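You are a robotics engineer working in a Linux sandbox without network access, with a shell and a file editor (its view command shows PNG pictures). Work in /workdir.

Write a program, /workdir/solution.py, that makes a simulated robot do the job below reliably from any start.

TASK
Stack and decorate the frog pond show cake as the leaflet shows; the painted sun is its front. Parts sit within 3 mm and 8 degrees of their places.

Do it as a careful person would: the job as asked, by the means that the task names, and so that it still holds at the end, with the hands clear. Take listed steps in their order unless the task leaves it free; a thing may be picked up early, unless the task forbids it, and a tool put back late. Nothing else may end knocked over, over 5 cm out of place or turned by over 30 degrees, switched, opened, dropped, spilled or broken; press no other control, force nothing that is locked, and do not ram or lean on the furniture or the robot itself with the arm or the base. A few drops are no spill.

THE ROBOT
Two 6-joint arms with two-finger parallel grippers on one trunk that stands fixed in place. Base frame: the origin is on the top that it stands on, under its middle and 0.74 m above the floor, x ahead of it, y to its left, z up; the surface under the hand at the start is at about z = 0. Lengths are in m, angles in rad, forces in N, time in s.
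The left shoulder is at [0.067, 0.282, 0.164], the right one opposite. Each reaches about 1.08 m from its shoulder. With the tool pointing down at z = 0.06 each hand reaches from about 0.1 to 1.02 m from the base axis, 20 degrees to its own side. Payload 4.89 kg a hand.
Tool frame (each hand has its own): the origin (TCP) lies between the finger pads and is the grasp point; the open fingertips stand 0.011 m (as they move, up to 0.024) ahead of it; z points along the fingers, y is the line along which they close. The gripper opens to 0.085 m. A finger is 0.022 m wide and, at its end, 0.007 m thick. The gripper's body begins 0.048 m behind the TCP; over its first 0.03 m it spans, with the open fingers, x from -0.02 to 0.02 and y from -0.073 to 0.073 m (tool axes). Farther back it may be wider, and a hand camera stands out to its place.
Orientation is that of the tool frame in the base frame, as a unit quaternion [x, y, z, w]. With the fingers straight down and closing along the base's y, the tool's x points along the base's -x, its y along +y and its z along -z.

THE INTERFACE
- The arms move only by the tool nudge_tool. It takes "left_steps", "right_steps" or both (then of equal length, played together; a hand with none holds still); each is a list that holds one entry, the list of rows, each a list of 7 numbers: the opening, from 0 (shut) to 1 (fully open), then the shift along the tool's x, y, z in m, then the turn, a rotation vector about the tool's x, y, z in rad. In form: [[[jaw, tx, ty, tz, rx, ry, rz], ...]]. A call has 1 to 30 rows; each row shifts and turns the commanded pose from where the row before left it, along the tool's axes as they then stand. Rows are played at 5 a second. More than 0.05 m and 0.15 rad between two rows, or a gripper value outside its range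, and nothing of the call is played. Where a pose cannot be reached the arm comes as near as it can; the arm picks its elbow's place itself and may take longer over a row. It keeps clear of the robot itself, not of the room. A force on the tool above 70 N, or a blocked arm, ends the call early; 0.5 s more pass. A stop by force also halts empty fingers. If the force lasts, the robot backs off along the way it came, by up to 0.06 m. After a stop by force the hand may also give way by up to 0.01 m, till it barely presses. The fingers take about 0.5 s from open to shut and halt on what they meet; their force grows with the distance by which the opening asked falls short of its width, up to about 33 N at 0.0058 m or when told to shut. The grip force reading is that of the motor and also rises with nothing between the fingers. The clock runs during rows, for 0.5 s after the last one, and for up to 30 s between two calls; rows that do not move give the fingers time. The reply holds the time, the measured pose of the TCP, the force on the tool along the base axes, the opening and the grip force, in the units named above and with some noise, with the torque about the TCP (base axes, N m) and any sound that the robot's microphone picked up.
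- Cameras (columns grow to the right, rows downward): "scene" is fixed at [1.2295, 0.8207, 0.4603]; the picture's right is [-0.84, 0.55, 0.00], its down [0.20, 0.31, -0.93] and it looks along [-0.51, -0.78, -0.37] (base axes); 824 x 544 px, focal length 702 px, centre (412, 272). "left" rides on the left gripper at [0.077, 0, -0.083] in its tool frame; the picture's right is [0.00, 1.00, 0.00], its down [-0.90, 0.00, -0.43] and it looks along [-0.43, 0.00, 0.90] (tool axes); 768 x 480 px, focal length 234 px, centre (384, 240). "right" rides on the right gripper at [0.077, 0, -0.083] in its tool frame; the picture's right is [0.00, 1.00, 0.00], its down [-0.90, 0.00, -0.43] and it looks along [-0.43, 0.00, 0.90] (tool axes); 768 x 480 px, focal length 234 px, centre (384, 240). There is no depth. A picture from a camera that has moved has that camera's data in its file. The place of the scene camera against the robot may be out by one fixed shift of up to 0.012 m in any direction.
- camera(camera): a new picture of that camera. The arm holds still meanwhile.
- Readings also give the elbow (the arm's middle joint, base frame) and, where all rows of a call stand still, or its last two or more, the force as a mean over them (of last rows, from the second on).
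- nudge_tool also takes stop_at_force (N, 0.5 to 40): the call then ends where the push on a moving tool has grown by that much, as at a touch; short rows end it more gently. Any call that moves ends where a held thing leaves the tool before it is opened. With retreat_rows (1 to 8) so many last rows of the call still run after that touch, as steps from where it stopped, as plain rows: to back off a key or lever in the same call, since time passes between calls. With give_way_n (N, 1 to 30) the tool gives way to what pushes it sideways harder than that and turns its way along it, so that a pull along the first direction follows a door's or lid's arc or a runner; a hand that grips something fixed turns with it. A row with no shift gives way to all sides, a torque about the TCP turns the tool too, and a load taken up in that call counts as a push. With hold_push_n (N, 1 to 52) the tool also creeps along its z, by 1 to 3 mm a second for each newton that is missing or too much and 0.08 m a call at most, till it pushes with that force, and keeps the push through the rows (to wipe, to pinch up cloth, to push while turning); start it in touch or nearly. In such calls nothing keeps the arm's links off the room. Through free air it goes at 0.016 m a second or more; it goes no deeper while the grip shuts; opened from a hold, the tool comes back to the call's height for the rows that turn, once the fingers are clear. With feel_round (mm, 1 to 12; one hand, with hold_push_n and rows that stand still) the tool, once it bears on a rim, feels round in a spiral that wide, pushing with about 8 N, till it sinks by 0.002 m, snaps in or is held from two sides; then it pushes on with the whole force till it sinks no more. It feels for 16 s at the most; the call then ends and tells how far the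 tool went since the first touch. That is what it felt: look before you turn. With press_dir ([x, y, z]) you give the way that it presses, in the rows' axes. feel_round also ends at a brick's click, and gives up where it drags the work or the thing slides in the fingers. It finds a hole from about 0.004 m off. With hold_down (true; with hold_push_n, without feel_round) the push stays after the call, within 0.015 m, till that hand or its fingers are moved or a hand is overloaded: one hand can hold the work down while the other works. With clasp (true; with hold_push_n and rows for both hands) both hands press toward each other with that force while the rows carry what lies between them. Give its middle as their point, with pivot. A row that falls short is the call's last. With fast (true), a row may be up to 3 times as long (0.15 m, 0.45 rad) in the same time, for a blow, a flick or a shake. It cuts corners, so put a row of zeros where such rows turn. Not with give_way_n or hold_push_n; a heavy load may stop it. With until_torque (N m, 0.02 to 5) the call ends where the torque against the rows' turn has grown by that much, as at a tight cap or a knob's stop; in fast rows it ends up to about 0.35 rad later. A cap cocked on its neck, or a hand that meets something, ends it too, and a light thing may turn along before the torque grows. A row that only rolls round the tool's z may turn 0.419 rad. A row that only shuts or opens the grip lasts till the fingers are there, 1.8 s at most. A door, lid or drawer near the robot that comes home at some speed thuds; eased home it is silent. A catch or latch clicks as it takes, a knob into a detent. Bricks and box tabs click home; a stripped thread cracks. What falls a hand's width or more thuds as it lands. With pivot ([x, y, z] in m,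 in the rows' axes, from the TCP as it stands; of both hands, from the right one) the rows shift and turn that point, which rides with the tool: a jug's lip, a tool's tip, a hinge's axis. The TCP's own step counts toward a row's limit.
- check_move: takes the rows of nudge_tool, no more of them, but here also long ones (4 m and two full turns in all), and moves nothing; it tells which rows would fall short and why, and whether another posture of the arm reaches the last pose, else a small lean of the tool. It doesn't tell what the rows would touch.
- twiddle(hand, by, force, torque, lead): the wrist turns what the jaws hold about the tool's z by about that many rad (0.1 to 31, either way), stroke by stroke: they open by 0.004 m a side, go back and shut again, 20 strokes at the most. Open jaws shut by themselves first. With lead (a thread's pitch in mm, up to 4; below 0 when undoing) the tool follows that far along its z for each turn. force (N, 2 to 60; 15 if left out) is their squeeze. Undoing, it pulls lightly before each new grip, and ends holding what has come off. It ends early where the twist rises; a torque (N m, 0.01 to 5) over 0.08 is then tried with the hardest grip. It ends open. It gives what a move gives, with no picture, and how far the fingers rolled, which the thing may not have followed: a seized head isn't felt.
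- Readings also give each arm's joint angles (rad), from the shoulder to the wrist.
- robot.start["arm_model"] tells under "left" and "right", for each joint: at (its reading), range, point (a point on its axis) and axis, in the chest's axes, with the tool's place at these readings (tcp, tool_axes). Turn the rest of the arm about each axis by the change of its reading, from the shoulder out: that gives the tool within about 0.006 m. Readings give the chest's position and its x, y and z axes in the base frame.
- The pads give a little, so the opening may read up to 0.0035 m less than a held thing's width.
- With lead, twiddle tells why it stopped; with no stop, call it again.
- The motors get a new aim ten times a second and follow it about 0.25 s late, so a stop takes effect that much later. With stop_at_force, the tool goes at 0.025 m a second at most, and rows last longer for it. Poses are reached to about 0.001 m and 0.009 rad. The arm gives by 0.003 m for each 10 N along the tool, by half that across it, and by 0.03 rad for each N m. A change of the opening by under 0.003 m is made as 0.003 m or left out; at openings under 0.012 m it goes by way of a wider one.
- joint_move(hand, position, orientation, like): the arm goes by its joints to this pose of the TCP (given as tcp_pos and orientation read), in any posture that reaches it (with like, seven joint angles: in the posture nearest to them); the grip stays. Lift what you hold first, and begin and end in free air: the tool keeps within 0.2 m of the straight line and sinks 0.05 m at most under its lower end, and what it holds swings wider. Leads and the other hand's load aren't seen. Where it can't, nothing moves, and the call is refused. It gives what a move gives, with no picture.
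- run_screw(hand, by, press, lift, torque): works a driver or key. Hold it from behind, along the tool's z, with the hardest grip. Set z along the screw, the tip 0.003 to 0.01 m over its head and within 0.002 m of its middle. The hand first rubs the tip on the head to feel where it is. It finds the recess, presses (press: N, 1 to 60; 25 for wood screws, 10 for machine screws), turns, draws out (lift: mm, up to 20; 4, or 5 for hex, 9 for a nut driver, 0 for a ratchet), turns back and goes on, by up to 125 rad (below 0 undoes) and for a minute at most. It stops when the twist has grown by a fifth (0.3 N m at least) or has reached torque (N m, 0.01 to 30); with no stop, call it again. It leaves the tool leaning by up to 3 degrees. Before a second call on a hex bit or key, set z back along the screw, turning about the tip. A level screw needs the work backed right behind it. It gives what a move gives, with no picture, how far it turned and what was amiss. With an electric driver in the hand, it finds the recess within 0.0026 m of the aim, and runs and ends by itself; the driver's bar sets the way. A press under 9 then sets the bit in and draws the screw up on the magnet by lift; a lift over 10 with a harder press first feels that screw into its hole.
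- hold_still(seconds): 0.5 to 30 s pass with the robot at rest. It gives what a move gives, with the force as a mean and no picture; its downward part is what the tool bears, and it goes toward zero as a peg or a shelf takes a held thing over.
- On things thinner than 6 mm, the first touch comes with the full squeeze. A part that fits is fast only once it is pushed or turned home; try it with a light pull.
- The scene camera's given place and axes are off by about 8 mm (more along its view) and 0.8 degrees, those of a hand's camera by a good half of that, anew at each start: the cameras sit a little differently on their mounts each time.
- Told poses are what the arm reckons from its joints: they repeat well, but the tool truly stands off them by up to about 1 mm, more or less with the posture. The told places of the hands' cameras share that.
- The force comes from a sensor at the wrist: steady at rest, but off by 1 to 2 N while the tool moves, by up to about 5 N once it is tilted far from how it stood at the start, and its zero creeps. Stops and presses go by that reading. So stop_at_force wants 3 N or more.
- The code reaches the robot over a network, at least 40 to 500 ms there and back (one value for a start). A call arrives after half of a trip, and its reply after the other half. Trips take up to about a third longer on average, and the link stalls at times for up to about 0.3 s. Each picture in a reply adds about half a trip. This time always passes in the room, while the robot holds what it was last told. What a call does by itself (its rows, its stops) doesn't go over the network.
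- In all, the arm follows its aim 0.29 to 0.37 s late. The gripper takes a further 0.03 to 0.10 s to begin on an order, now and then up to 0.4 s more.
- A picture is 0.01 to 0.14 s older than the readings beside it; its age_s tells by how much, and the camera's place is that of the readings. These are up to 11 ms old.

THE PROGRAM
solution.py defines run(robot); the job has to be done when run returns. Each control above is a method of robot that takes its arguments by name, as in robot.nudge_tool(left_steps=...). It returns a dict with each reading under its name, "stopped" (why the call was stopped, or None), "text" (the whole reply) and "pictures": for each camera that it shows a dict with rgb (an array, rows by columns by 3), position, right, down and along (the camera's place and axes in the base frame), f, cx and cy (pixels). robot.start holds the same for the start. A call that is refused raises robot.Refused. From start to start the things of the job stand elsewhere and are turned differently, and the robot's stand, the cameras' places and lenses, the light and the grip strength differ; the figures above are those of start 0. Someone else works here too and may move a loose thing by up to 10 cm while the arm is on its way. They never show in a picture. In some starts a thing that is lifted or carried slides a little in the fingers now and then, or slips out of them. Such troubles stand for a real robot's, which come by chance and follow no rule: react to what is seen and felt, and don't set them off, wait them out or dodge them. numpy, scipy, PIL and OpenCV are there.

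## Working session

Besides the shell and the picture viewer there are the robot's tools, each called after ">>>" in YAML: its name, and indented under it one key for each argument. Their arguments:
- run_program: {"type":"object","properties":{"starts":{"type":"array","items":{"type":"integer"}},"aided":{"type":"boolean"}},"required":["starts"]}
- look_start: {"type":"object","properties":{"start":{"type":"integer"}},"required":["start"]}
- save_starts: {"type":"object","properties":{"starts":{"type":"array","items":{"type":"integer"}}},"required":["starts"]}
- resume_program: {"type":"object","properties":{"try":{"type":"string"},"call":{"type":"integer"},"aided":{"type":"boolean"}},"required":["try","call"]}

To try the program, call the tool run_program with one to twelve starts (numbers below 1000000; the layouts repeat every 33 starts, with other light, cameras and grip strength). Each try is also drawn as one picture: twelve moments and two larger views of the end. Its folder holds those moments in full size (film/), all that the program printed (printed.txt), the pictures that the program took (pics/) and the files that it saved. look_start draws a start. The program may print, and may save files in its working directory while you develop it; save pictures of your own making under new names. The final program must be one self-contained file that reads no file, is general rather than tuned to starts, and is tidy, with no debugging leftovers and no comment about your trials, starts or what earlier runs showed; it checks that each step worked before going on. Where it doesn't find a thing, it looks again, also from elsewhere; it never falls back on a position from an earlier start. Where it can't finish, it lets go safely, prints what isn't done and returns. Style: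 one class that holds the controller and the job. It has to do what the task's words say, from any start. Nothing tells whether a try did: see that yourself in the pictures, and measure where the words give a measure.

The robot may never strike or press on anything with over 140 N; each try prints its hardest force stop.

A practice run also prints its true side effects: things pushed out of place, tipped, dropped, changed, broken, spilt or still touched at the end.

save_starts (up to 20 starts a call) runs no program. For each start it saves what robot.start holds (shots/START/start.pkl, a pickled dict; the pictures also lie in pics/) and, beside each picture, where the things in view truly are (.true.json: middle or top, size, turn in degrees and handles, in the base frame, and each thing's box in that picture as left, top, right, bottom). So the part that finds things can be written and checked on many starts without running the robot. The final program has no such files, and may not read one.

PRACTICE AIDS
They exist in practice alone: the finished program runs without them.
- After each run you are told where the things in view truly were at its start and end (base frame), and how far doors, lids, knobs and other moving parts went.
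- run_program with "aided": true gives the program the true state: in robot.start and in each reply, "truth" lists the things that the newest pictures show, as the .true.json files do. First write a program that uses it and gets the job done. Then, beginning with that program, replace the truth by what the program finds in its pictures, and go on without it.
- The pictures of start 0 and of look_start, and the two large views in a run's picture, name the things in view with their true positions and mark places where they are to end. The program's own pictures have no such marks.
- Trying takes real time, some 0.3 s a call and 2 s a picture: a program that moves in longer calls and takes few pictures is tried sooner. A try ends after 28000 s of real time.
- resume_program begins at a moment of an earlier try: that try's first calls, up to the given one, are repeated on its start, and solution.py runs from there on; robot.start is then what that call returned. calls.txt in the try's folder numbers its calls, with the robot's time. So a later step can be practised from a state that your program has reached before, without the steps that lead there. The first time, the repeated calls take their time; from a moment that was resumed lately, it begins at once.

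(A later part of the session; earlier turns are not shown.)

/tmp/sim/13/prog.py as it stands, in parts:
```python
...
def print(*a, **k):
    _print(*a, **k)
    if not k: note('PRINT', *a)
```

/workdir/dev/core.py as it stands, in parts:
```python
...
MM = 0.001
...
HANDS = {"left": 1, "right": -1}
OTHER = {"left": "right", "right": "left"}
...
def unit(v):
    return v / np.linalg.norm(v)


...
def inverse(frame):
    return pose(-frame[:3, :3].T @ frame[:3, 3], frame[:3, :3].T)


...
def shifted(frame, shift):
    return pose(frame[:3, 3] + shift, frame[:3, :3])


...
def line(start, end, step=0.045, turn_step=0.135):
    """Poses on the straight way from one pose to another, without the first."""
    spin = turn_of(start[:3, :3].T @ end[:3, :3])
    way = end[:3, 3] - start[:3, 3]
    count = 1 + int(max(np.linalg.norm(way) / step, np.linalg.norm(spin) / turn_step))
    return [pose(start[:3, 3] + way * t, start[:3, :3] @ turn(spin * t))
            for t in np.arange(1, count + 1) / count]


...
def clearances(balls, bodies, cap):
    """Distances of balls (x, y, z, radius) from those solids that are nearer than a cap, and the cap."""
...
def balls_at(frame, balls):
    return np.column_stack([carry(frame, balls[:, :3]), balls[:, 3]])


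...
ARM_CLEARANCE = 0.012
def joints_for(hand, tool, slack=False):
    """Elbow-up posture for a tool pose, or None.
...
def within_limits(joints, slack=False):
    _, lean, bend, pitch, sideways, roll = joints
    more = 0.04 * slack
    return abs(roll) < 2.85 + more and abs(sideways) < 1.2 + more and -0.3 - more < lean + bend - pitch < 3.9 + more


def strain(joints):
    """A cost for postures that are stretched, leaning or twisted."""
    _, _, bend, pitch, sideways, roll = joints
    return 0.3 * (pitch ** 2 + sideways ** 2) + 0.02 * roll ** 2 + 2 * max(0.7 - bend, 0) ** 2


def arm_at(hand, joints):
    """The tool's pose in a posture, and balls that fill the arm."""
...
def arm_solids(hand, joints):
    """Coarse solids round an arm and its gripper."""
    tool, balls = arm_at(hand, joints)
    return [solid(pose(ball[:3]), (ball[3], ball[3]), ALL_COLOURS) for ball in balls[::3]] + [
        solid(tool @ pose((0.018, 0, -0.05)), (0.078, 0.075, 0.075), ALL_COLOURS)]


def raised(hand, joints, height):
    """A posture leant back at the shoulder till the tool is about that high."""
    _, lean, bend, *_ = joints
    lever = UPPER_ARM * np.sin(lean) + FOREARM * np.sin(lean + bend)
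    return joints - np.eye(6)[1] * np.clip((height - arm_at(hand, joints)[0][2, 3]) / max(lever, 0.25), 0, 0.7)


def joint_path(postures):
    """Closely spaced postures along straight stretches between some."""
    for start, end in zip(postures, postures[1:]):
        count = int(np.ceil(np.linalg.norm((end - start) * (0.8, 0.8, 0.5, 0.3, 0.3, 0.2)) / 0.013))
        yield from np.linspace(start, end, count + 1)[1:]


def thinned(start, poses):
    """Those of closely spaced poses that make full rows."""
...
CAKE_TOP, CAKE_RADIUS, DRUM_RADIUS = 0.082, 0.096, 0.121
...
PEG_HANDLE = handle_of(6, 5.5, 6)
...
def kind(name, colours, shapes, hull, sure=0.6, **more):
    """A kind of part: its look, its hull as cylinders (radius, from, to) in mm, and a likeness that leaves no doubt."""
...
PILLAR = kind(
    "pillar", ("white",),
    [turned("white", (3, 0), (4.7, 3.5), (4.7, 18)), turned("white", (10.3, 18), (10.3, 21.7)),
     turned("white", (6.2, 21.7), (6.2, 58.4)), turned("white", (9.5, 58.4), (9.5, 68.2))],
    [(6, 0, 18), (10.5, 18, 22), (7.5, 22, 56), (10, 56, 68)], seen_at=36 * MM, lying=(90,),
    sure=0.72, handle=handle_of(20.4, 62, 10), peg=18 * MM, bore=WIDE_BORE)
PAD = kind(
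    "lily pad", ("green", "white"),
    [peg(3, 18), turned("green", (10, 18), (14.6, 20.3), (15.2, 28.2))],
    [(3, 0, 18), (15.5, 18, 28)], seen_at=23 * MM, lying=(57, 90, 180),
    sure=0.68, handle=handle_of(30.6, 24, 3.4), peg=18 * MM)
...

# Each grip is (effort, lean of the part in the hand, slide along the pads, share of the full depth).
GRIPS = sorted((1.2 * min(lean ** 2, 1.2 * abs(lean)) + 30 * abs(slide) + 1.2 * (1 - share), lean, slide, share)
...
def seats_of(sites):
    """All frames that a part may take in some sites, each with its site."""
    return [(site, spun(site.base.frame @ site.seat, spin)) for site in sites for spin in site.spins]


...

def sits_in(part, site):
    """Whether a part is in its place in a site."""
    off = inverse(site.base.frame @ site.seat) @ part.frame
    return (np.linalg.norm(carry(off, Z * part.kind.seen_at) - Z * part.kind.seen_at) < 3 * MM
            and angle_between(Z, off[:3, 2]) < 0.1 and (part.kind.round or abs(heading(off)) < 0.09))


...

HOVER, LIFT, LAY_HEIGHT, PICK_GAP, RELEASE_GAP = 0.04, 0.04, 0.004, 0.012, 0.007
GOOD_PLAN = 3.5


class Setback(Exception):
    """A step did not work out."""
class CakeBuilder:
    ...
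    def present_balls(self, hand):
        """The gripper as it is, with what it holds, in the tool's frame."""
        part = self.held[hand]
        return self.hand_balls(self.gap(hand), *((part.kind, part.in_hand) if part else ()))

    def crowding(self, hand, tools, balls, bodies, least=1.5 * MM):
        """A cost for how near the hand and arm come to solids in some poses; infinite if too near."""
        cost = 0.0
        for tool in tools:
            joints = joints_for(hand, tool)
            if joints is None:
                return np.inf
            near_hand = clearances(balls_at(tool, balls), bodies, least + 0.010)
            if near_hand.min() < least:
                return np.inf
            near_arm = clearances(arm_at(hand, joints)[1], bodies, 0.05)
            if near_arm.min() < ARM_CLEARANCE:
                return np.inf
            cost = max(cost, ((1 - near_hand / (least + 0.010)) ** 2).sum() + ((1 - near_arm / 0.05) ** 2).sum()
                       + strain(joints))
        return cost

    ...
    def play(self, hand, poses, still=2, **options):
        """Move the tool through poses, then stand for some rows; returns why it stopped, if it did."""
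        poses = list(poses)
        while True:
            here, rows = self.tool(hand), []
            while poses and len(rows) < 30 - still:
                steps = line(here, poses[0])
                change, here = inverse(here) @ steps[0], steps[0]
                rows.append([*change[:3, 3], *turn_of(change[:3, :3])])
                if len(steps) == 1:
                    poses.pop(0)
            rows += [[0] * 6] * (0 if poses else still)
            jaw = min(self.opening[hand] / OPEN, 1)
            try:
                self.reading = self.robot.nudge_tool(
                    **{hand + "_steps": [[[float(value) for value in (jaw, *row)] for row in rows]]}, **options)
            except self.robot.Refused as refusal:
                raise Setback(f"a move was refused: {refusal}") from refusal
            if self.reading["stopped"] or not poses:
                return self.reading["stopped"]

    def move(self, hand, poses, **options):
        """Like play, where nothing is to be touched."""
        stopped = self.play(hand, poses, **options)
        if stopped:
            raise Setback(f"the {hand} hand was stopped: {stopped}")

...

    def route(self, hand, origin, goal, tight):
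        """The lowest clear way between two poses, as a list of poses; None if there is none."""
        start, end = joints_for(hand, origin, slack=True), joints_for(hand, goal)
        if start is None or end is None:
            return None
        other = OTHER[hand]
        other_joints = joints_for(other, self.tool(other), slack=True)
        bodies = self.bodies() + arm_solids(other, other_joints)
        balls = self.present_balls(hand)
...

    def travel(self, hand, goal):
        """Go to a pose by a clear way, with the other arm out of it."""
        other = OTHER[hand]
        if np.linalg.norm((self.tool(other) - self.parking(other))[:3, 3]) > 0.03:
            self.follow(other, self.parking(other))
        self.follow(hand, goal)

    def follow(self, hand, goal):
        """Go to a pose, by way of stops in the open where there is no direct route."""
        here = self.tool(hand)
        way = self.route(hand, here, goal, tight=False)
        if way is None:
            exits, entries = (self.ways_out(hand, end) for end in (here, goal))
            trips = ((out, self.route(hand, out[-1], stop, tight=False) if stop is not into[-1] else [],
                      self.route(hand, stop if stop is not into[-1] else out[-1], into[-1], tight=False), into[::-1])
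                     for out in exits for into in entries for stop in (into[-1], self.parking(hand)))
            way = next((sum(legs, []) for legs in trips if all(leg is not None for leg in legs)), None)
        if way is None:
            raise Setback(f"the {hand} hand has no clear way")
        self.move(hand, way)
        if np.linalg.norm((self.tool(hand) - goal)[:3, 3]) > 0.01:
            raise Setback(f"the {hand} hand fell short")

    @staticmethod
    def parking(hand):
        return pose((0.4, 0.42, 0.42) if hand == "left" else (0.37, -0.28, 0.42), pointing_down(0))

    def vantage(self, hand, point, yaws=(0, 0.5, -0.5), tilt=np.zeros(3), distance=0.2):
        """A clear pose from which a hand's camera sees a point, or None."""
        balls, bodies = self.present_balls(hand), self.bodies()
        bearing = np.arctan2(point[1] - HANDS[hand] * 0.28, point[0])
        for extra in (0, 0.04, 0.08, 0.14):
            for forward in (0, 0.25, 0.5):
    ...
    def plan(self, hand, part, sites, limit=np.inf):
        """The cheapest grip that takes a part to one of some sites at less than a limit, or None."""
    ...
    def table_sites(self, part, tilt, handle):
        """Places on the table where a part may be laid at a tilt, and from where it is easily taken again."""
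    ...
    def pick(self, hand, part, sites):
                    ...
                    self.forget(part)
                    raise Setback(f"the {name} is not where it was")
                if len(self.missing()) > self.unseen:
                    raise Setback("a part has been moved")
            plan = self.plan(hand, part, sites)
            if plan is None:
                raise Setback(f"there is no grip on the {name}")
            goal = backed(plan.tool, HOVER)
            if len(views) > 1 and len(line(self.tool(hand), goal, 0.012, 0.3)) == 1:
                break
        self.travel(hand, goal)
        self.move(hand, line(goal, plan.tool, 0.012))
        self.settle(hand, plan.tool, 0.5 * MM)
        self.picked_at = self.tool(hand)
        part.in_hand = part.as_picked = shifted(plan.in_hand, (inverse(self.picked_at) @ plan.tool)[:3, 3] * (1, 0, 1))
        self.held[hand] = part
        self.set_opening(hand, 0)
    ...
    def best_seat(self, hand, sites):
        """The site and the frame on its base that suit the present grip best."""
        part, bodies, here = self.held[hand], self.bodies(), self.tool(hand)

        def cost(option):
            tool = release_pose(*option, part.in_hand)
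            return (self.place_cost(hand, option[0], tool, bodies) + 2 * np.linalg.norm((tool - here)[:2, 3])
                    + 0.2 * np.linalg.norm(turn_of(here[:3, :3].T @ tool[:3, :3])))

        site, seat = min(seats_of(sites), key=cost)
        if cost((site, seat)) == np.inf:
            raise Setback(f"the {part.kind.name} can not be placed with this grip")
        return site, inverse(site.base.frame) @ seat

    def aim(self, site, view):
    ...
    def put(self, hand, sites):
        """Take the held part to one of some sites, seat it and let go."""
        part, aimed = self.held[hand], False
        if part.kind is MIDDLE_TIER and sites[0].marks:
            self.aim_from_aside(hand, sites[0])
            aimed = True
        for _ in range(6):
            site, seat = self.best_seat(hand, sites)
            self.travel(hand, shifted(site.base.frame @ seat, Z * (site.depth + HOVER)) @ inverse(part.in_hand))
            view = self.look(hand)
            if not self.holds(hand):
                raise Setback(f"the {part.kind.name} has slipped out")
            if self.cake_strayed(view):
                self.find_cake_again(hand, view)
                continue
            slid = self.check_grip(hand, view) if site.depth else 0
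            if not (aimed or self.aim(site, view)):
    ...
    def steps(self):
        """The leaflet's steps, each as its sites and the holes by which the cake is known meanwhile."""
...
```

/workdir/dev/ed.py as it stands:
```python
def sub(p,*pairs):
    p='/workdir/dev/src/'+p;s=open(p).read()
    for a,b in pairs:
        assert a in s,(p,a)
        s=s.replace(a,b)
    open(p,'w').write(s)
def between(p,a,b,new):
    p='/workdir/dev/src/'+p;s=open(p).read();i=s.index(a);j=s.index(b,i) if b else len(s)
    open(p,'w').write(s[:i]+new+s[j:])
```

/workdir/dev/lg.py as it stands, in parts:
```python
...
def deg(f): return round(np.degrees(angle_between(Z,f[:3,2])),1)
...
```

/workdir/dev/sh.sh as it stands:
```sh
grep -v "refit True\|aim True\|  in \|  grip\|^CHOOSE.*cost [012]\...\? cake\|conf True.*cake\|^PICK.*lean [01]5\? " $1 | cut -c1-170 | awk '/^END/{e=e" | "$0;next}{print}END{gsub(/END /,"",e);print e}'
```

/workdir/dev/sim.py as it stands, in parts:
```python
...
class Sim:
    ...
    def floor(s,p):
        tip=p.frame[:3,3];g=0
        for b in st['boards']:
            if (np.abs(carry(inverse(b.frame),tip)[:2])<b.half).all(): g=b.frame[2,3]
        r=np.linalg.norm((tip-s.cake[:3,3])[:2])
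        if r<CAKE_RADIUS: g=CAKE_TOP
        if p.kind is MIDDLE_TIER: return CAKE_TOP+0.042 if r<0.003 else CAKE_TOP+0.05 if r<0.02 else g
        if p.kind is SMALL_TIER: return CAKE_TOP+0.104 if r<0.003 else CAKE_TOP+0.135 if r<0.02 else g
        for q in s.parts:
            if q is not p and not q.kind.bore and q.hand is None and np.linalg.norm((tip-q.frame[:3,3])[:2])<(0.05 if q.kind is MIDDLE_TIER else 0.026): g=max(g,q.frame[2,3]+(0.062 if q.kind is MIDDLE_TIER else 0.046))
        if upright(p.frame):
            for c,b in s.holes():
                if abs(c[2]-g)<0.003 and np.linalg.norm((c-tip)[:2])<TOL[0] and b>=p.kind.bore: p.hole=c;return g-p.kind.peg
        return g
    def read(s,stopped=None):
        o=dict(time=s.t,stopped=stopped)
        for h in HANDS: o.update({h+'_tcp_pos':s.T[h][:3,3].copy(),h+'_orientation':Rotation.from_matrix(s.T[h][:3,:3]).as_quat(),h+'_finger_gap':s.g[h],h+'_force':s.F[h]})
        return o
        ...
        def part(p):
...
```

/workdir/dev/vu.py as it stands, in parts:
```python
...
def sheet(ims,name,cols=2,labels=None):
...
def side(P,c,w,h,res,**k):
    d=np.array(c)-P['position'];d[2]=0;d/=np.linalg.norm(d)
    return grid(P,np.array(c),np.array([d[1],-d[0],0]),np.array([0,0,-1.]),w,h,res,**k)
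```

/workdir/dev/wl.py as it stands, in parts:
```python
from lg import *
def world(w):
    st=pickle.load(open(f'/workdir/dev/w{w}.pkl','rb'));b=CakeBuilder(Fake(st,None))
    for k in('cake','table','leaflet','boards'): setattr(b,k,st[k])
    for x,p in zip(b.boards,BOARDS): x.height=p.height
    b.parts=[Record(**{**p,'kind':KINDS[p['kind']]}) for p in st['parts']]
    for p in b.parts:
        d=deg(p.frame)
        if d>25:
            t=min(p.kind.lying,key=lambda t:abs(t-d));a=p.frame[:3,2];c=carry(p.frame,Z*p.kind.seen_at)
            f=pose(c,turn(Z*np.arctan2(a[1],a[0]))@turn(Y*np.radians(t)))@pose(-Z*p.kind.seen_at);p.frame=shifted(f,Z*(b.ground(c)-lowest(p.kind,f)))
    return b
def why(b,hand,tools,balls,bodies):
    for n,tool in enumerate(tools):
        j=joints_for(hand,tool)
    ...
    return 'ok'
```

```bash
cd /workdir/dev; python - <<'E'
from ed import *
between('60_motion.py','    def route','    def travel','''    def room_for(self, hand):
        """A function from an arm's posture to its tool's pose and the room round its hand and round its arm."""
        other = OTHER[hand]
        bodies = self.bodies() + arm_solids(other, joints_for(other, self.tool(other), slack=True))
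        balls = self.present_balls(hand)

        def room(joints):
            tool, arm = arm_at(hand, joints)
            return tool, np.array([clearances(balls_at(tool, balls), bodies, 0.03).min(),
                                   clearances(arm, bodies, 0.03).min()])

        return room

    def route(self, hand, origin, goal):
        """The lowest clear way between two poses, as a list of poses; None if there is none."""
        start, end, room = joints_for(hand, origin, slack=True), joints_for(hand, goal), self.room_for(hand)
        if start is None or end is None:
            return None
        ends = [room(start), room(end)]
        short = np.linalg.norm((ends[0][0] - ends[1][0])[:2, 3]) < 0.1
        for wanted in (0.028, ARM_CLEARANCE):
            for height in (0.0, 0.1, 0.16, 0.21, 0.26, 0.32, 0.38, 0.45)[2 * (not short):]:
                way = []
                for joints in joint_path([start, raised(hand, start, height), raised(hand, end, height), end]):
                    tool, free = room(joints)
                    needed = np.min([np.full(2, wanted)] + [
                        had + 0.15 * np.linalg.norm((tool - at)[:3, 3]) for at, had in ends], axis=0)
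                    if (free < needed - MM).any() or not within_limits(joints, slack=True):
                        break
                    way.append(tool)
                else:
                    return thinned(ends[0][0], way[:-1] + [goal])
        return None

    def exits(self, hand, tool):
        """A pose, and some in more open air that a clear straight way joins to it."""
        yield tool
        room, back = self.room_for(hand), -tool[:3, 2]
        needed = np.minimum(room(joints_for(hand, tool, slack=True))[1] - MM, (0.004, ARM_CLEARANCE))
        for distance in (0.1, 0.18):
            for way in (Z, back, back + Z, *(2 * Z + side for side in (X, -X, Y, -Y))):
                end = shifted(tool, unit(way) * distance)
                postures = (joints_for(hand, step) for step in line(tool, end, 0.008))
                if all(joints is not None and (room(joints)[1] >= needed).all() for joints in postures):
                    yield end
                    break

''')
between('60_motion.py','    def follow','    @staticmethod\n    def parking','''    def follow(self, hand, goal):
        """Go to a pose, by way of stops in the open where there is no direct route."""
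        here = self.tool(hand)
        trips = ([out, *stop, into] for stop in ([], [self.parking(hand)])
                 for out in self.exits(hand, here) for into in self.exits(hand, goal))
        for stops in trips:
            legs = [self.route(hand, *leg) for leg in zip(stops, stops[1:])]
            if all(legs):
                break
        else:
            raise Setback(f"the {hand} hand has no clear way")
        self.move(hand, line(here, stops[0], 0.02)[:99 * (stops[0] is not here)] + sum(legs, [])
                  + line(stops[-1], goal, 0.02)[:99 * (stops[-1] is not goal)])
        if np.linalg.norm((self.tool(hand) - goal)[:3, 3]) > 0.01:
            raise Setback(f"the {hand} hand fell short")

''')
sub('60_motion.py',('''        self.move(hand, line(here, stops[0], 0.02)[:99 * (stops[0] is not here)] + sum(legs, [])
                  + line(stops[-1], goal, 0.02)[:99 * (stops[-1] is not goal)])
''','''        self.move(hand, line(here, stops[0], 0.02) + sum(legs, []) + line(stops[-1], goal, 0.02))
'''),
('''        trips = ([out, *stop, into] for stop in ([], [self.parking(hand)])
''','''        if joints_for(hand, goal) is None or joints_for(hand, here, slack=True) is None:
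            raise Setback(f"the {hand} hand is out of its range")
        trips = ([out, *stop, into] for stop in ([], [self.parking(hand)])
'''))
sub('10_geom.py',('''    count = 1 + int(max(np.linalg.norm(way) / step, np.linalg.norm(spin) / turn_step))
''','''    count = int(np.ceil(max(np.linalg.norm(way) / step, np.linalg.norm(spin) / turn_step) - 1e-6))
'''))
sub('60_motion.py',('''                steps = line(here, poses[0])
''','''                steps = line(here, poses[0]) or [here]
'''))
sub('80_job.py',("len(line(self.tool(hand), goal, 0.012, 0.3)) == 1","len(line(self.tool(hand), goal, 0.012, 0.3)) <= 1"))
E
cat src/*.py > core.py
sed -i 's/"2":\["slide"\]//' sim.py
(python sim.py 16 '{"2":["slide",0],"3":["cake",2,[0.04,-0.02]],"7":["slip",3],"9":["part",5,[0.03,0.05],"water lily"]}' > o_a.txt 2>&1 &) ; timeout 570 python sim.py 13 '{"18":["cake",4,[0.04,0.01]],"20":["slip",1],"22":["slip",20]}' > o_b.txt 2>&1; sed -i 's/^grep -v "/grep -v "CRASH\\|STOP touch\\|/; s/| cut/| uniq -c | sed "s\/^ *1 \/\/" | cut/' sh.sh;  sh sh.sh /tmp/sim/16/notes.txt | head -50;echo; sh sh.sh /tmp/sim/13/notes.txt | head -50
```

```text
CHOOSE right pillar [ 828.1 -229.    12. ] 90.1 cost 13.76 TABLE cpu 2
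PICK 0-8 pic1 right pillar [ 828.2 -229.    10.5] 90.0 sc 0.94 lean 90 gap 20.4 Fz 0.0
PICK 14-22 pic4 right pillar [615.1 -73.1  10.5] 90.0 sc 0.94 lean 45 gap 20.4 Fz 0.0
PICK 74-82 pic9 right pillar [ 733.3 -420.7    0. ] 0.0 sc 0.97 lean 30 gap 20.4 Fz 0.0
## move ['cake', 2, [0.04, -0.02]]
CAKE 84 [ 40. -20.  -0.]
## slip [864.  -13.6   1.5]
  call 155 STOP the held thing left the tool
PRINT setback: the right hand was stopped: the held thing left the tool
FORGET 156 pic26 lily pad [876.8 -17.2 111.3] 0.88
SEARCH 193 pic44 missing ['lily pad'] t 364
SEARCH 250 pic67 missing ['lily pad'] t 488
PRINT setback: no lily pad can be found and gripped
SEARCH 289 pic85 missing ['lily pad'] t 578
PRINT setback: no lily pad can be found and gripped
SEARCH 328 pic103 missing ['lily pad'] t 667
PRINT setback: no lily pad can be found and gripped
SEARCH 367 pic121 missing ['lily pad'] t 756
PRINT setback: no lily pad can be found and gripped
SEARCH 406 pic139 missing ['lily pad'] t 846
PRINT setback: no lily pad can be found and gripped
SEARCH 445 pic157 missing ['lily pad'] t 935
PRINT setback: no lily pad can be found and gripped
SEARCH 484 pic175 missing ['lily pad'] t 1025
PRINT setback: no lily pad can be found and gripped
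SEARCH 523 pic193 missing ['lily pad'] t 1114
PRINT setback: no lily pad can be found and gripped
SEARCH 562 pic211 missing ['lily pad'] t 1203
PRINT setback: no lily pad can be found and gripped
SEARCH 601 pic229 missing ['lily pad'] t 1293
PRINT setback: no lily pad can be found and gripped
SEARCH 640 pic247 missing ['lily pad'] t 1382
PRINT setback: no lily pad can be found and gripped
SEARCH 679 pic265 missing ['lily pad'] t 1472
PRINT setback: no lily pad can be found and gripped
SEARCH 718 pic283 missing ['lily pad'] t 1561
PRINT setback: no lily pad can be found and gripped
SEARCH 757 pic301 missing ['lily pad'] t 1650
PRINT setback: no lily pad can be found and gripped
PRINT giving up: the lily pad can not be placed
PRINT not done: 1 x middle tier
PRINT not done: 1 x small tier
PRINT not done: 3 x bulrush
PRINT not done: 4 x candle
PRINT not done: 3 x water lily
PRINT not done: 1 x lily pad
PRINT not done: 1 x frog
cpu 233 sim 1657.000000000147 calls 760 pics 303
 | middle tier 352.3 164 -82.0 0.0 -90 | small tier 373.3 -162 -82.0 0.0 -90 | bulrush 270.5 31 -72.7 0.0 -90 | bulrush 329.0 27 -72.7 0.0 -90 | bulrush 388.5 24 -72.7 0.0 -90 | candle 226.4 -160 -73.4 0.0 -90 | candle 176.2 -155 -73.4 0.0 -90 | candle 249.2 -149 -73.4 0.0 -90 | candle 204.6 -141 -73.4 0.0 -90 | pillar 39.6 135 -18.0 0.0 -60 | pillar 39.6 -45 -18.0 0.0 -90 | pillar 39.6 -135 -18.0 0.0 -90 | pillar 39.6 45 -18.0 0.0 -30 | water lily 209.5 -32 -82.0 0.0 -90 | water lily 220.5 15 -82.0 0.0 -90 | water lily 196.8 85 -82.0 0.0 -90 | lily pad 102.2 -119 -80.5 57.0 166 | lily pad 77.0 -144 -18.0 0.0 -135 | frog 438.0 -17 -82.0 0.0 95 | lily pad 77.0 -72 -18.0 0.0 -75

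CHOOSE left lily pad [763.8 177.9  29.9] 179.4 cost 10.31 TABLE cpu 24
PICK 68-78 pic17 left lily pad [763.8 177.8  28. ] 180.0 sc 0.91 lean 135 gap 6.0 Fz 0.0
      3 PRINT setback: the left hand has no clear way
PRINT setback: the lily pad can not be placed with this grip
FORGET 87 pic17 lily pad [763.8 177.8  28. ] 0.91
FORGET 95 pic21 water lily [1004.7  358.4   16.3] 0.53
SEARCH 95 pic21 missing [] t 178
CHOOSE left lily pad [763.9 177.9  27.8] 179.4 cost 10.6 TABLE cpu 95
PICK 95-104 pic23 left lily pad [763.8 177.7  28. ] 180.0 sc 0.91 lean 135 gap 6.0 Fz 0.0
      3 PRINT setback: the left hand has no clear way
PRINT setback: the lily pad can not be placed with this grip
FORGET 113 pic23 lily pad [763.8 177.7  28. ] 0.91
SEARCH 117 pic25 missing [] t 224
CHOOSE left lily pad [763.9 177.8  27.9] 179.6 cost 10.47 TABLE cpu 166
PICK 117-126 pic27 left lily pad [763.8 177.7  28. ] 180.0 sc 0.92 lean 135 gap 6.0 Fz 0.0
      3 PRINT setback: the left hand has no clear way
PRINT setback: the lily pad can not be placed with this grip
FORGET 135 pic27 lily pad [763.8 177.7  28. ] 0.92
SEARCH 139 pic29 missing [] t 271
CHOOSE left lily pad [763.9 177.8  27.8] 179.6 cost 10.51 TABLE cpu 237
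PICK 139-148 pic31 left lily pad [763.8 177.7  28. ] 180.0 sc 0.92 lean 135 gap 6.0 Fz 0.0
      3 PRINT setback: the left hand has no clear way
PRINT setback: the lily pad can not be placed with this grip
FORGET 157 pic31 lily pad [763.8 177.7  28. ] 0.92
SEARCH 161 pic33 missing [] t 318
CHOOSE left lily pad [763.9 177.8  27.9] 179.5 cost 10.49 TABLE cpu 312
PICK 161-170 pic35 left lily pad [763.9 177.7  28. ] 180.0 sc 0.92 lean 135 gap 6.0 Fz 0.0
      3 PRINT setback: the left hand has no clear way
PRINT setback: the lily pad can not be placed with this grip
FORGET 179 pic35 lily pad [763.9 177.7  28. ] 0.92
SEARCH 183 pic37 missing [] t 364
CHOOSE left lily pad [764.  177.8  27.8] 179.4 cost 10.61 TABLE cpu 396
PICK 183-192 pic39 left lily pad [763.9 177.7  28. ] 180.0 sc 0.91 lean 135 gap 6.0 Fz 0.0
      3 PRINT setback: the left hand has no clear way
PRINT setback: the lily pad can not be placed with this grip
FORGET 201 pic39 lily pad [763.9 177.7  28. ] 0.91
SEARCH 205 pic41 missing [] t 411
CHOOSE left lily pad [764.  177.8  27.8] 179.5 cost 10.49 TABLE cpu 480
PICK 205-214 pic43 left lily pad [763.9 177.6  28. ] 180.0 sc 0.92 lean 135 gap 6.0 Fz 0.0
      3 PRINT setback: the left hand has no clear way
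PRINT setback: the lily pad can not be placed with this grip
FORGET 223 pic43 lily pad [763.9 177.6  28. ] 0.92
SEARCH 227 pic45 missing [] t 457
CHOOSE left lily pad [764.  177.7  27.8] 179.5 cost 10.49 TABLE cpu 561
PICK 227-236 pic47 left lily pad [764.  177.6  28. ] 180.0 sc 0.92 lean 135 gap 6.0 Fz 0.0
```

```bash
cd /workdir/dev; pkill -f sim.py; cat > t11.py <<'E'
from wl import *
b=world(13);p=[p for p in b.parts if p.kind is PAD and deg(p.frame)>25][0]
b.parts=[q for q in b.parts if q.kind is not PILLAR]+[Record(kind=PILLAR,frame=b.cake.frame@s.seat,placed=True) for s in b.steps()[0][0]]
def at(h,T): b.reading[h+'_tcp_pos']=T[:3,3]-b.offset[h];b.reading[h+'_orientation']=Rotation.from_matrix(T[:3,:3]).as_quat()
at('right',b.parking('right'))
sites=b.table_sites(p,70,PEG_HANDLE);o=b.plan('left',p,sites);print(o.cost,o.tool,joints_for('left',o.tool))
b.held['left']=p;p.in_hand=o.in_hand;here=shifted(o.tool,Z*LIFT);at('left',here);b.reading['left_finger_gap']=0.006
site,seat=b.best_seat('left',sites);goal=shifted(seat,Z*HOVER)@inverse(p.in_hand);print(goal,joints_for('left',goal))
room=b.room_for('left');print(room(joints_for('left',here))[1],room(joints_for('left',goal))[1])
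for T in(here,goal):
    for e in b.exits('left',T): print((e-T)[:3,3],b.route('left',e,b.parking('left')) is not None)
E
python t11.py
```

```text
7.529888723744333 [[ 0.3481  0.8704 -0.3481  0.771 ]
 [ 0.6155 -0.4923 -0.6155  0.1905]
 [-0.7071  0.     -0.7071  0.0372]
 [ 0.      0.      0.      1.    ]] [ 0.0675  0.9363  1.0533  0.5028 -0.6318  2.3205]
[[ 0.366   0.5     0.7849  0.585 ]
 [ 0.2113 -0.866   0.4532 -0.2534]
 [ 0.9063  0.     -0.4226  0.0631]
 [ 0.      0.      0.      1.    ]] [-1.0086  1.1652  0.8672 -0.0826  1.1329  1.662 ]
[0.02 0.03] [0.03 0.03]
[0. 0. 0.] True
[0.  0.  0.1] True
[0.   0.   0.18] True
[0. 0. 0.] False
[0.  0.  0.1] False
[-0.1413 -0.0816  0.0761] False
```

```bash
cd /workdir/dev; python - <<'E'
from ed import *
sub('20_robot.py',('''def strain(joints):
    """A cost for postures that are stretched, leaning or twisted."""
    _, _, bend, pitch, sideways, roll = joints
    return 0.3 * (pitch ** 2 + sideways ** 2) + 0.02 * roll ** 2 + 2 * max(0.7 - bend, 0) ** 2
''','''def strain(hand, joints):
    """A cost for postures that are stretched, leaning, twisted or far over on the other arm's side."""
    bearing, _, bend, pitch, sideways, roll = joints
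    return (0.3 * (pitch ** 2 + sideways ** 2) + 0.02 * roll ** 2 + 2 * max(0.7 - bend, 0) ** 2
            + 10 * max(-HANDS[hand] * bearing - 0.65, 0))
'''))
sub('60_motion.py',('+ strain(joints))','+ strain(hand, joints))'))
between('60_motion.py','    def travel','    @staticmethod\n    def parking','''    def way_to(self, hand, goal):
        """Poses that lead clear to a goal, by stops in the open where there is no direct route; or None."""
        here = self.tool(hand)
        if joints_for(hand, goal) is None or joints_for(hand, here, slack=True) is None:
            return None
        for stops in ([out, *stop, into] for stop in ([], [self.parking(hand)])
                      for out in self.exits(hand, here) for into in self.exits(hand, goal)):
            legs = [self.route(hand, *leg) for leg in zip(stops, stops[1:])]
            if all(legs):
                return line(here, stops[0], 0.02) + sum(legs, []) + line(stops[-1], goal, 0.02)
        return None

    def follow(self, hand, goal):
        way = self.way_to(hand, goal)
        if way is None:
            raise Setback(f"the {hand} hand has no clear way")
        self.move(hand, way)
        if np.linalg.norm((self.tool(hand) - goal)[:3, 3]) > 0.01:
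            raise Setback(f"the {hand} hand fell short")

    def travel(self, hand, goal):
        """Go to a pose by a clear way, with the other arm out of it."""
        other = OTHER[hand]
        if np.linalg.norm((self.tool(other) - self.parking(other))[:3, 3]) > 0.03:
            self.follow(other, self.parking(other))
        self.follow(hand, goal)

''')
sub('80_job.py',('''        site, seat = min(seats_of(sites), key=cost)
        if cost((site, seat)) == np.inf:
            raise Setback(f"the {part.kind.name} can not be placed with this grip")
        return site, inverse(site.base.frame) @ seat
''','''        for site, seat in sorted(seats_of(sites), key=cost)[:8]:
            if cost((site, seat)) < np.inf and self.way_to(hand, hover_pose(site, seat, part.in_hand)):
                return site, inverse(site.base.frame) @ seat
        raise Setback(f"the {part.kind.name} can not be placed with this grip")
'''),
('self.travel(hand, shifted(site.base.frame @ seat, Z * (site.depth + HOVER)) @ inverse(part.in_hand))','self.travel(hand, hover_pose(site, site.base.frame @ seat, part.in_hand))'))
sub('30_models.py',('''def sits_in(part''','''def hover_pose(site, seat, in_hand):
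    return shifted(seat, Z * (site.depth + HOVER)) @ inverse(in_hand)


def sits_in(part'''),
('''# Each grip is (effort''','''HOVER, LIFT, LAY_HEIGHT, PICK_GAP, RELEASE_GAP = 0.04, 0.04, 0.004, 0.012, 0.007

# Each grip is (effort'''))
sub('60_motion.py',("HOVER, LIFT, LAY_HEIGHT, PICK_GAP, RELEASE_GAP = 0.04, 0.04, 0.004, 0.012, 0.007\n",""))
s=open('sim.py').read()
s=s.replace("        if r<CAKE_RADIUS: g=CAKE_TOP","        if r<DRUM_RADIUS: g=0.01\n        if r<CAKE_RADIUS: g=CAKE_TOP")
open('sim.py','w').write(s)
E
cat src/*.py > core.py
(python sim.py 16 '{"2":["slide",0],"3":["cake",2,[0.04,-0.02]],"7":["slip",1],"9":["part",5,[0.03,0.05],"water lily"],"15":["slip",30]}' > o_a.txt 2>&1 &) ; timeout 570 python sim.py 13 '{"18":["cake",4,[0.04,0.01]],"20":["slip",1],"22":["slip",20]}' > o_b.txt 2>&1;  sh sh.sh /tmp/sim/16/notes.txt | head -50;echo; sh sh.sh /tmp/sim/13/notes.txt | head -50
```

```text
CHOOSE right pillar [ 828.1 -229.    12. ] 90.1 cost 13.76 TABLE cpu 3
PICK 0-8 pic1 right pillar [ 828.2 -229.    10.5] 90.0 sc 0.94 lean 90 gap 20.4 Fz 0.0
PICK 14-22 pic4 right pillar [615.1 -73.1  10.5] 90.0 sc 0.94 lean 45 gap 20.4 Fz 0.0
PICK 74-82 pic9 right pillar [ 733.3 -420.7    0. ] 0.0 sc 0.97 lean 30 gap 20.4 Fz 0.0
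## move ['cake', 2, [0.04, -0.02]]
CAKE 84 [ 40. -20.  -0.]
## slip [880.4 -11.3  11.5]
  call 155 STOP the held thing left the tool
PRINT setback: the right hand was stopped: the held thing left the tool
FORGET 156 pic26 lily pad [893.5 -12.6 114.7] 0.88
SEARCH 160 pic28 missing [] t 287
     14 PRINT setback: no lily pad can be found and gripped
PRINT giving up: the lily pad can not be placed
PRINT not done: 1 x middle tier
PRINT not done: 1 x small tier
PRINT not done: 3 x bulrush
PRINT not done: 4 x candle
PRINT not done: 3 x water lily
PRINT not done: 1 x lily pad
PRINT not done: 1 x frog
cpu 110 sim 357.1999999999939 calls 196 pics 35
 | middle tier 352.3 164 -82.0 0.0 -90 | small tier 373.3 -162 -82.0 0.0 -90 | bulrush 270.5 31 -72.7 0.0 -90 | bulrush 329.0 27 -72.7 0.0 -90 | bulrush 388.5 24 -72.7 0.0 -90 | candle 226.4 -160 -73.4 0.0 -90 | candle 176.2 -155 -73.4 0.0 -90 | candle 249.2 -149 -73.4 0.0 -90 | candle 204.6 -141 -73.4 0.0 -90 | pillar 39.6 135 -18.0 0.0 -60 | pillar 39.6 -45 -18.0 0.0 -90 | pillar 39.6 -135 -18.0 0.0 -90 | pillar 39.6 45 -18.0 0.0 -30 | water lily 209.5 -32 -82.0 0.0 -90 | water lily 220.5 15 -82.0 0.0 -90 | water lily 196.8 85 -82.0 0.0 -90 | lily pad 115.9 -114 -70.5 57.0 175 | lily pad 77.0 -144 -18.0 0.0 -135 | frog 438.0 -17 -82.0 0.0 95 | lily pad 77.0 -72 -18.0 0.0 -75

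CHOOSE left lily pad [763.8 177.9  29.9] 179.4 cost 13.89 TABLE cpu 32
PICK 68-78 pic17 left lily pad [763.8 177.8  28. ] 180.0 sc 0.91 lean 135 gap 6.0 Fz 0.0
      4 PRINT setback: the lily pad can not be placed with this grip
FORGET 87 pic17 lily pad [763.8 177.8  28. ] 0.91
FORGET 95 pic21 water lily [1004.7  358.4   16.3] 0.53
SEARCH 95 pic21 missing [] t 178
CHOOSE left lily pad [763.9 177.9  27.8] 179.4 cost 14.21 TABLE cpu 118
PICK 95-104 pic23 left lily pad [763.8 177.7  28. ] 180.0 sc 0.91 lean 135 gap 6.0 Fz 0.0
      4 PRINT setback: the lily pad can not be placed with this grip
FORGET 113 pic23 lily pad [763.8 177.7  28. ] 0.91
SEARCH 117 pic25 missing [] t 224
CHOOSE left lily pad [763.9 177.8  27.9] 179.6 cost 14.07 TABLE cpu 198
PICK 117-126 pic27 left lily pad [763.8 177.7  28. ] 180.0 sc 0.92 lean 135 gap 6.0 Fz 0.0
      4 PRINT setback: the lily pad can not be placed with this grip
FORGET 135 pic27 lily pad [763.8 177.7  28. ] 0.92
SEARCH 139 pic29 missing [] t 271
CHOOSE left lily pad [763.9 177.8  27.8] 179.6 cost 14.12 TABLE cpu 275
PICK 139-148 pic31 left lily pad [763.8 177.7  28. ] 180.0 sc 0.92 lean 135 gap 6.0 Fz 0.0
      4 PRINT setback: the lily pad can not be placed with this grip
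FORGET 157 pic31 lily pad [763.8 177.7  28. ] 0.92
SEARCH 161 pic33 missing [] t 318
CHOOSE left lily pad [763.9 177.8  27.9] 179.5 cost 14.09 TABLE cpu 358
PICK 161-170 pic35 left lily pad [763.9 177.7  28. ] 180.0 sc 0.92 lean 135 gap 6.0 Fz 0.0
      4 PRINT setback: the lily pad can not be placed with this grip
FORGET 179 pic35 lily pad [763.9 177.7  28. ] 0.92
SEARCH 183 pic37 missing [] t 364
CHOOSE left lily pad [764.  177.8  27.8] 179.4 cost 14.22 TABLE cpu 439
PICK 183-192 pic39 left lily pad [763.9 177.7  28. ] 180.0 sc 0.91 lean 135 gap 6.0 Fz 0.0
      4 PRINT setback: the lily pad can not be placed with this grip
FORGET 201 pic39 lily pad [763.9 177.7  28. ] 0.91
SEARCH 205 pic41 missing [] t 411
CHOOSE left lily pad [764.  177.8  27.8] 179.5 cost 14.1 TABLE cpu 522
PICK 205-214 pic43 left lily pad [763.9 177.6  28. ] 180.0 sc 0.92 lean 135 gap 6.0 Fz 0.0
      2 PRINT setback: the lily pad can not be placed with this grip
```

```bash
cd /workdir/dev; pkill -f sim.py; python - <<'E'
from ed import *
sub('20_robot.py',('''    return (0.3 * (pitch ** 2 + sideways ** 2) + 0.02 * roll ** 2 + 2 * max(0.7 - bend, 0) ** 2
            + 10 * max(-HANDS[hand] * bearing - 0.65, 0))
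''','''    over = max(-HANDS[hand] * bearing - 0.65, 0)
    if over > 0.15:
        return np.inf
    return 0.3 * (pitch ** 2 + sideways ** 2) + 0.02 * roll ** 2 + 2 * max(0.7 - bend, 0) ** 2 + 10 * over
'''))
E
cat src/*.py > core.py
(python sim.py 16 '{"2":["slide",0],"3":["cake",2,[0.04,-0.02]],"8":["slip",8],"9":["part",5,[0.03,0.05],"water lily"],"15":["slip",10]}' > o_a.txt 2>&1 &) ; timeout 570 python sim.py 13 '{"18":["cake",4,[0.04,0.01]],"20":["slip",1],"22":["slip",20]}' > o_b.txt 2>&1;  sh sh.sh /tmp/sim/16/notes.txt | head -50;echo; sh sh.sh /tmp/sim/13/notes.txt | head -50
```

```text
CHOOSE right pillar [ 828.1 -229.    12. ] 90.1 cost 13.76 TABLE cpu 3
PICK 0-8 pic1 right pillar [ 828.2 -229.    10.5] 90.0 sc 0.94 lean 90 gap 20.4 Fz 0.0
PICK 14-22 pic4 right pillar [615.1 -73.1  10.5] 90.0 sc 0.94 lean 45 gap 20.4 Fz 0.0
PICK 74-82 pic9 right pillar [ 733.3 -420.7    0. ] 0.0 sc 0.97 lean 30 gap 20.4 Fz 0.0
## move ['cake', 2, [0.04, -0.02]]
CAKE 84 [ 40. -20.  -0.]
      3 PRINT setback: the hole was not found
PRINT setback: the lily pad can not be placed with this grip
FORGET 345 pic30 lily pad [908.8  -3.    3.6] 0.94
SEARCH 349 pic32 missing [] t 536
## slip [823.4 -16.8  83.5]
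  call 358 STOP the held thing left the tool
PRINT setback: the right hand was stopped: the held thing left the tool
FORGET 359 pic34 lily pad [832.7 -25.4 115.7] 0.88
SEARCH 363 pic36 missing [] t 565
## move ['part', 5, [0.03, 0.05], 'water lily']
FORGET 383 pic41 water lily [885.8 213.4   0. ] 0.69
PRINT setback: a part has been moved
SEARCH 388 pic43 missing [] t 615
CHOOSE left lily pad [927.1 121.1   0. ] 0.0 cost 3.7 cake cpu 73
PICK 423-431 pic53 left water lily [718.1 249.    0. ] 0.0 sc 0.94 lean 30 gap 28.0 Fz 0.0
## slip [709.3  76.8  88. ]
  call 487 STOP the held thing left the tool
PRINT setback: the left hand was stopped: the held thing left the tool
FORGET 488 pic66 bulrush [709.2  76.6 122. ] 0.92
SEARCH 492 pic68 missing [] t 805
     14 PRINT setback: no bulrush can be found and gripped
PRINT giving up: the bulrush can not be placed
PRINT not done: 1 x middle tier
PRINT not done: 1 x small tier
PRINT not done: 1 x bulrush
PRINT not done: 4 x candle
PRINT not done: 1 x frog
cpu 219 sim 863.8000000000352 calls 525 pics 74
 | middle tier 352.3 164 -82.0 0.0 -90 | small tier 373.3 -162 -82.0 0.0 -90 | bulrush 77.0 90 -16.0 0.0 -90 | bulrush 77.0 58 6.0 90.0 165 | bulrush 77.0 58 -16.0 0.0 -120 | candle 226.4 -160 -73.4 0.0 -90 | candle 176.2 -155 -73.4 0.0 -90 | candle 249.2 -149 -73.4 0.0 -90 | candle 204.6 -141 -73.4 0.0 -90 | pillar 39.6 135 -18.0 0.0 -60 | pillar 39.6 -45 -18.0 0.0 -90 | pillar 39.6 -135 -18.0 0.0 -90 | pillar 39.6 45 -18.0 0.0 -30 | water lily 77.0 -108 -18.0 0.0 -90 | water lily 77.0 -36 -18.0 0.0 45 | water lily 77.0 -180 -18.0 0.0 -15 | lily pad 77.0 -144 -18.0 0.0 -150 | lily pad 77.0 0 -18.0 0.0 165 | frog 438.0 -17 -82.0 0.0 95 | lily pad 77.0 -72 -18.0 0.0 -75

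CHOOSE left lily pad [763.8 177.9  29.9] 179.4 cost 18.07 TABLE cpu 40
PICK 68-77 pic17 left lily pad [763.8 177.8  28. ] 180.0 sc 0.92 lean 150 gap 6.0 Fz 0.0
CHOOSE right lily pad [ 608.2 -120.    28. ] 180.0 cost 8.31 TABLE cpu 65
PICK 83-93 pic20 right lily pad [ 608.3 -120.1   28. ] 180.0 sc 0.92 lean 120 gap 6.0 Fz 0.0
PICK 153-161 pic36 left water lily [1004.9  358.5    1.4] 65.0 sc 0.91 lean 30 gap 28.0 Fz 0.0
      2   aim False [0. 0. 0.]
PRINT setback: the place for the middle tier does not show
      2   aim False [0. 0. 0.]
PRINT setback: the place for the middle tier does not show
      2   aim False [0. 0. 0.]
PRINT setback: the place for the middle tier does not show
FORGET 285 pic66 middle tier [ 725.5 -326.6    0. ] 0.92
SEARCH 289 pic68 missing [] t 535
      2   aim False [0. 0. 0.]
PRINT setback: the place for the middle tier does not show
      2   aim False [0. 0. 0.]
PRINT setback: the place for the middle tier does not show
      2   aim False [0. 0. 0.]
PRINT setback: the place for the middle tier does not show
FORGET 317 pic76 middle tier [ 725.5 -326.5    0. ] 0.91
SEARCH 321 pic78 missing [] t 600
      2   aim False [0. 0. 0.]
PRINT setback: the place for the middle tier does not show
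## move ['cake', 4, [0.04, 0.01]]
  aim False [0. 0. 0.]
PRINT setback: the cake is not to be seen
  aim False [0. 0. 0.]
PRINT setback: the cake is not to be seen
FORGET 373 pic94 middle tier [ 725.5 -326.5    0. ] 0.92
SEARCH 377 pic96 missing [] t 694
  aim False [0. 0. 0.]
PRINT setback: the cake is not to be seen
  aim False [0. 0. 0.]
PRINT setback: the cake is not to be seen
  aim False [0. 0. 0.]
PRINT setback: the cake is not to be seen
FORGET 441 pic116 middle tier [ 725.5 -326.5    0. ] 0.92
SEARCH 445 pic118 missing [] t 803
## slip [ 699.4 -312.2    0. ]
  call 454 STOP the held thing left the tool
PRINT setback: the right hand was stopped: the held thing left the tool
FORGET 455 pic120 middle tier [ 699.4 -312.2  118.8] 0.92
SEARCH 459 pic122 missing [] t 829
  aim False [0. 0. 0.]
PRINT setback: the cake is not to be seen
  aim False [0. 0. 0.]
PRINT setback: the cake is not to be seen
  aim False [0. 0. 0.]
PRINT setback: the cake is not to be seen
FORGET 523 pic142 middle tier [ 699.4 -312.2    0.1] 0.92
```

```bash
cd /workdir/dev; grep -n -B6 -A3 "hole was not" /tmp/sim/16/notes.txt | grep -v STOP | cut -c1-150 | head -20;  grep -c CRASH /tmp/sim/16/notes.txt; grep -n -B12 "aim False" /tmp/sim/13/notes.txt | head -20 | cut -c1-150; python - <<'E'
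from lg import *
sheet([np.array(Image.open(f'/tmp/sim/13/{i}.jpg')) for i in (61,62)]+[np.array(Image.open(f'/tmp/sim/16/{i}.jpg')) for i in (26,27)],'s',2)
E
```

```text
76:PRINT setback: the hole was not found
77-  grip pic29 [-0. -0.  0.] [-0.  0. -0.] sc 0.94
78-  aim True [ 0. -0. -0.]
--
98:PRINT setback: the hole was not found
99-  grip pic30 [ 0.  0. -0.] [-0. -0. -0.] sc 0.94
100-  aim True [ 0. -0. -0.]
--
120:PRINT setback: the hole was not found
121-PRINT setback: the lily pad can not be placed with this grip
122-FORGET 345 pic30 lily pad [908.8  -3.    3.6] 0.94
123-SEARCH 349 pic32 missing [] t 536
0
107-CHOOSE left bulrush [722.1 364.1   7.5] 0.0 cost 0.06 cake cpu 165
108-  refit True bulrush pic55 [721.8 364.3   8.7] 0.0 0.92
109-  refit True bulrush pic56 [721.8 364.2   8.7] 0.0 0.93
110-PICK 239-247 pic56 left bulrush [721.8 364.2   8.7] 0.0 sc 0.93 lean 0 gap 12.5 Fz 0.0
111-  grip pic57 [-0.  -0.  -0.4] [-0.  0. -0.] sc 0.85
112-  aim True [0. 0. 0.]
113-  in [ 0.  -0.  -1.5] F [0.  0.  3.9] calls 4
114-  conf True pic58 0.82 [-0.  0.  0.] cake t 467
115-CHOOSE right middle tier [ 725.5 -326.6    1. ] 0.0 cost 0.16 cake cpu 168
116-  refit True middle tier pic59 [ 725.5 -326.6    0. ] 0.0 0.97
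117-  refit True middle tier pic60 [ 725.5 -326.6    0. ] 0.0 0.92
118-PICK 256-265 pic60 right middle tier [ 725.5 -326.6    0. ] 0.0 sc 0.92 lean 15 gap 12.0 Fz 0.0
119:  aim False [0. 0. 0.]
120:  aim False [0. 0. 0.]
121-PRINT setback: the place for the middle tier does not show
122:  aim False [0. 0. 0.]
123:  aim False [0. 0. 0.]
124-PRINT setback: the place for the middle tier does not show
125:  aim False [0. 0. 0.]
126:  aim False [0. 0. 0.]
```

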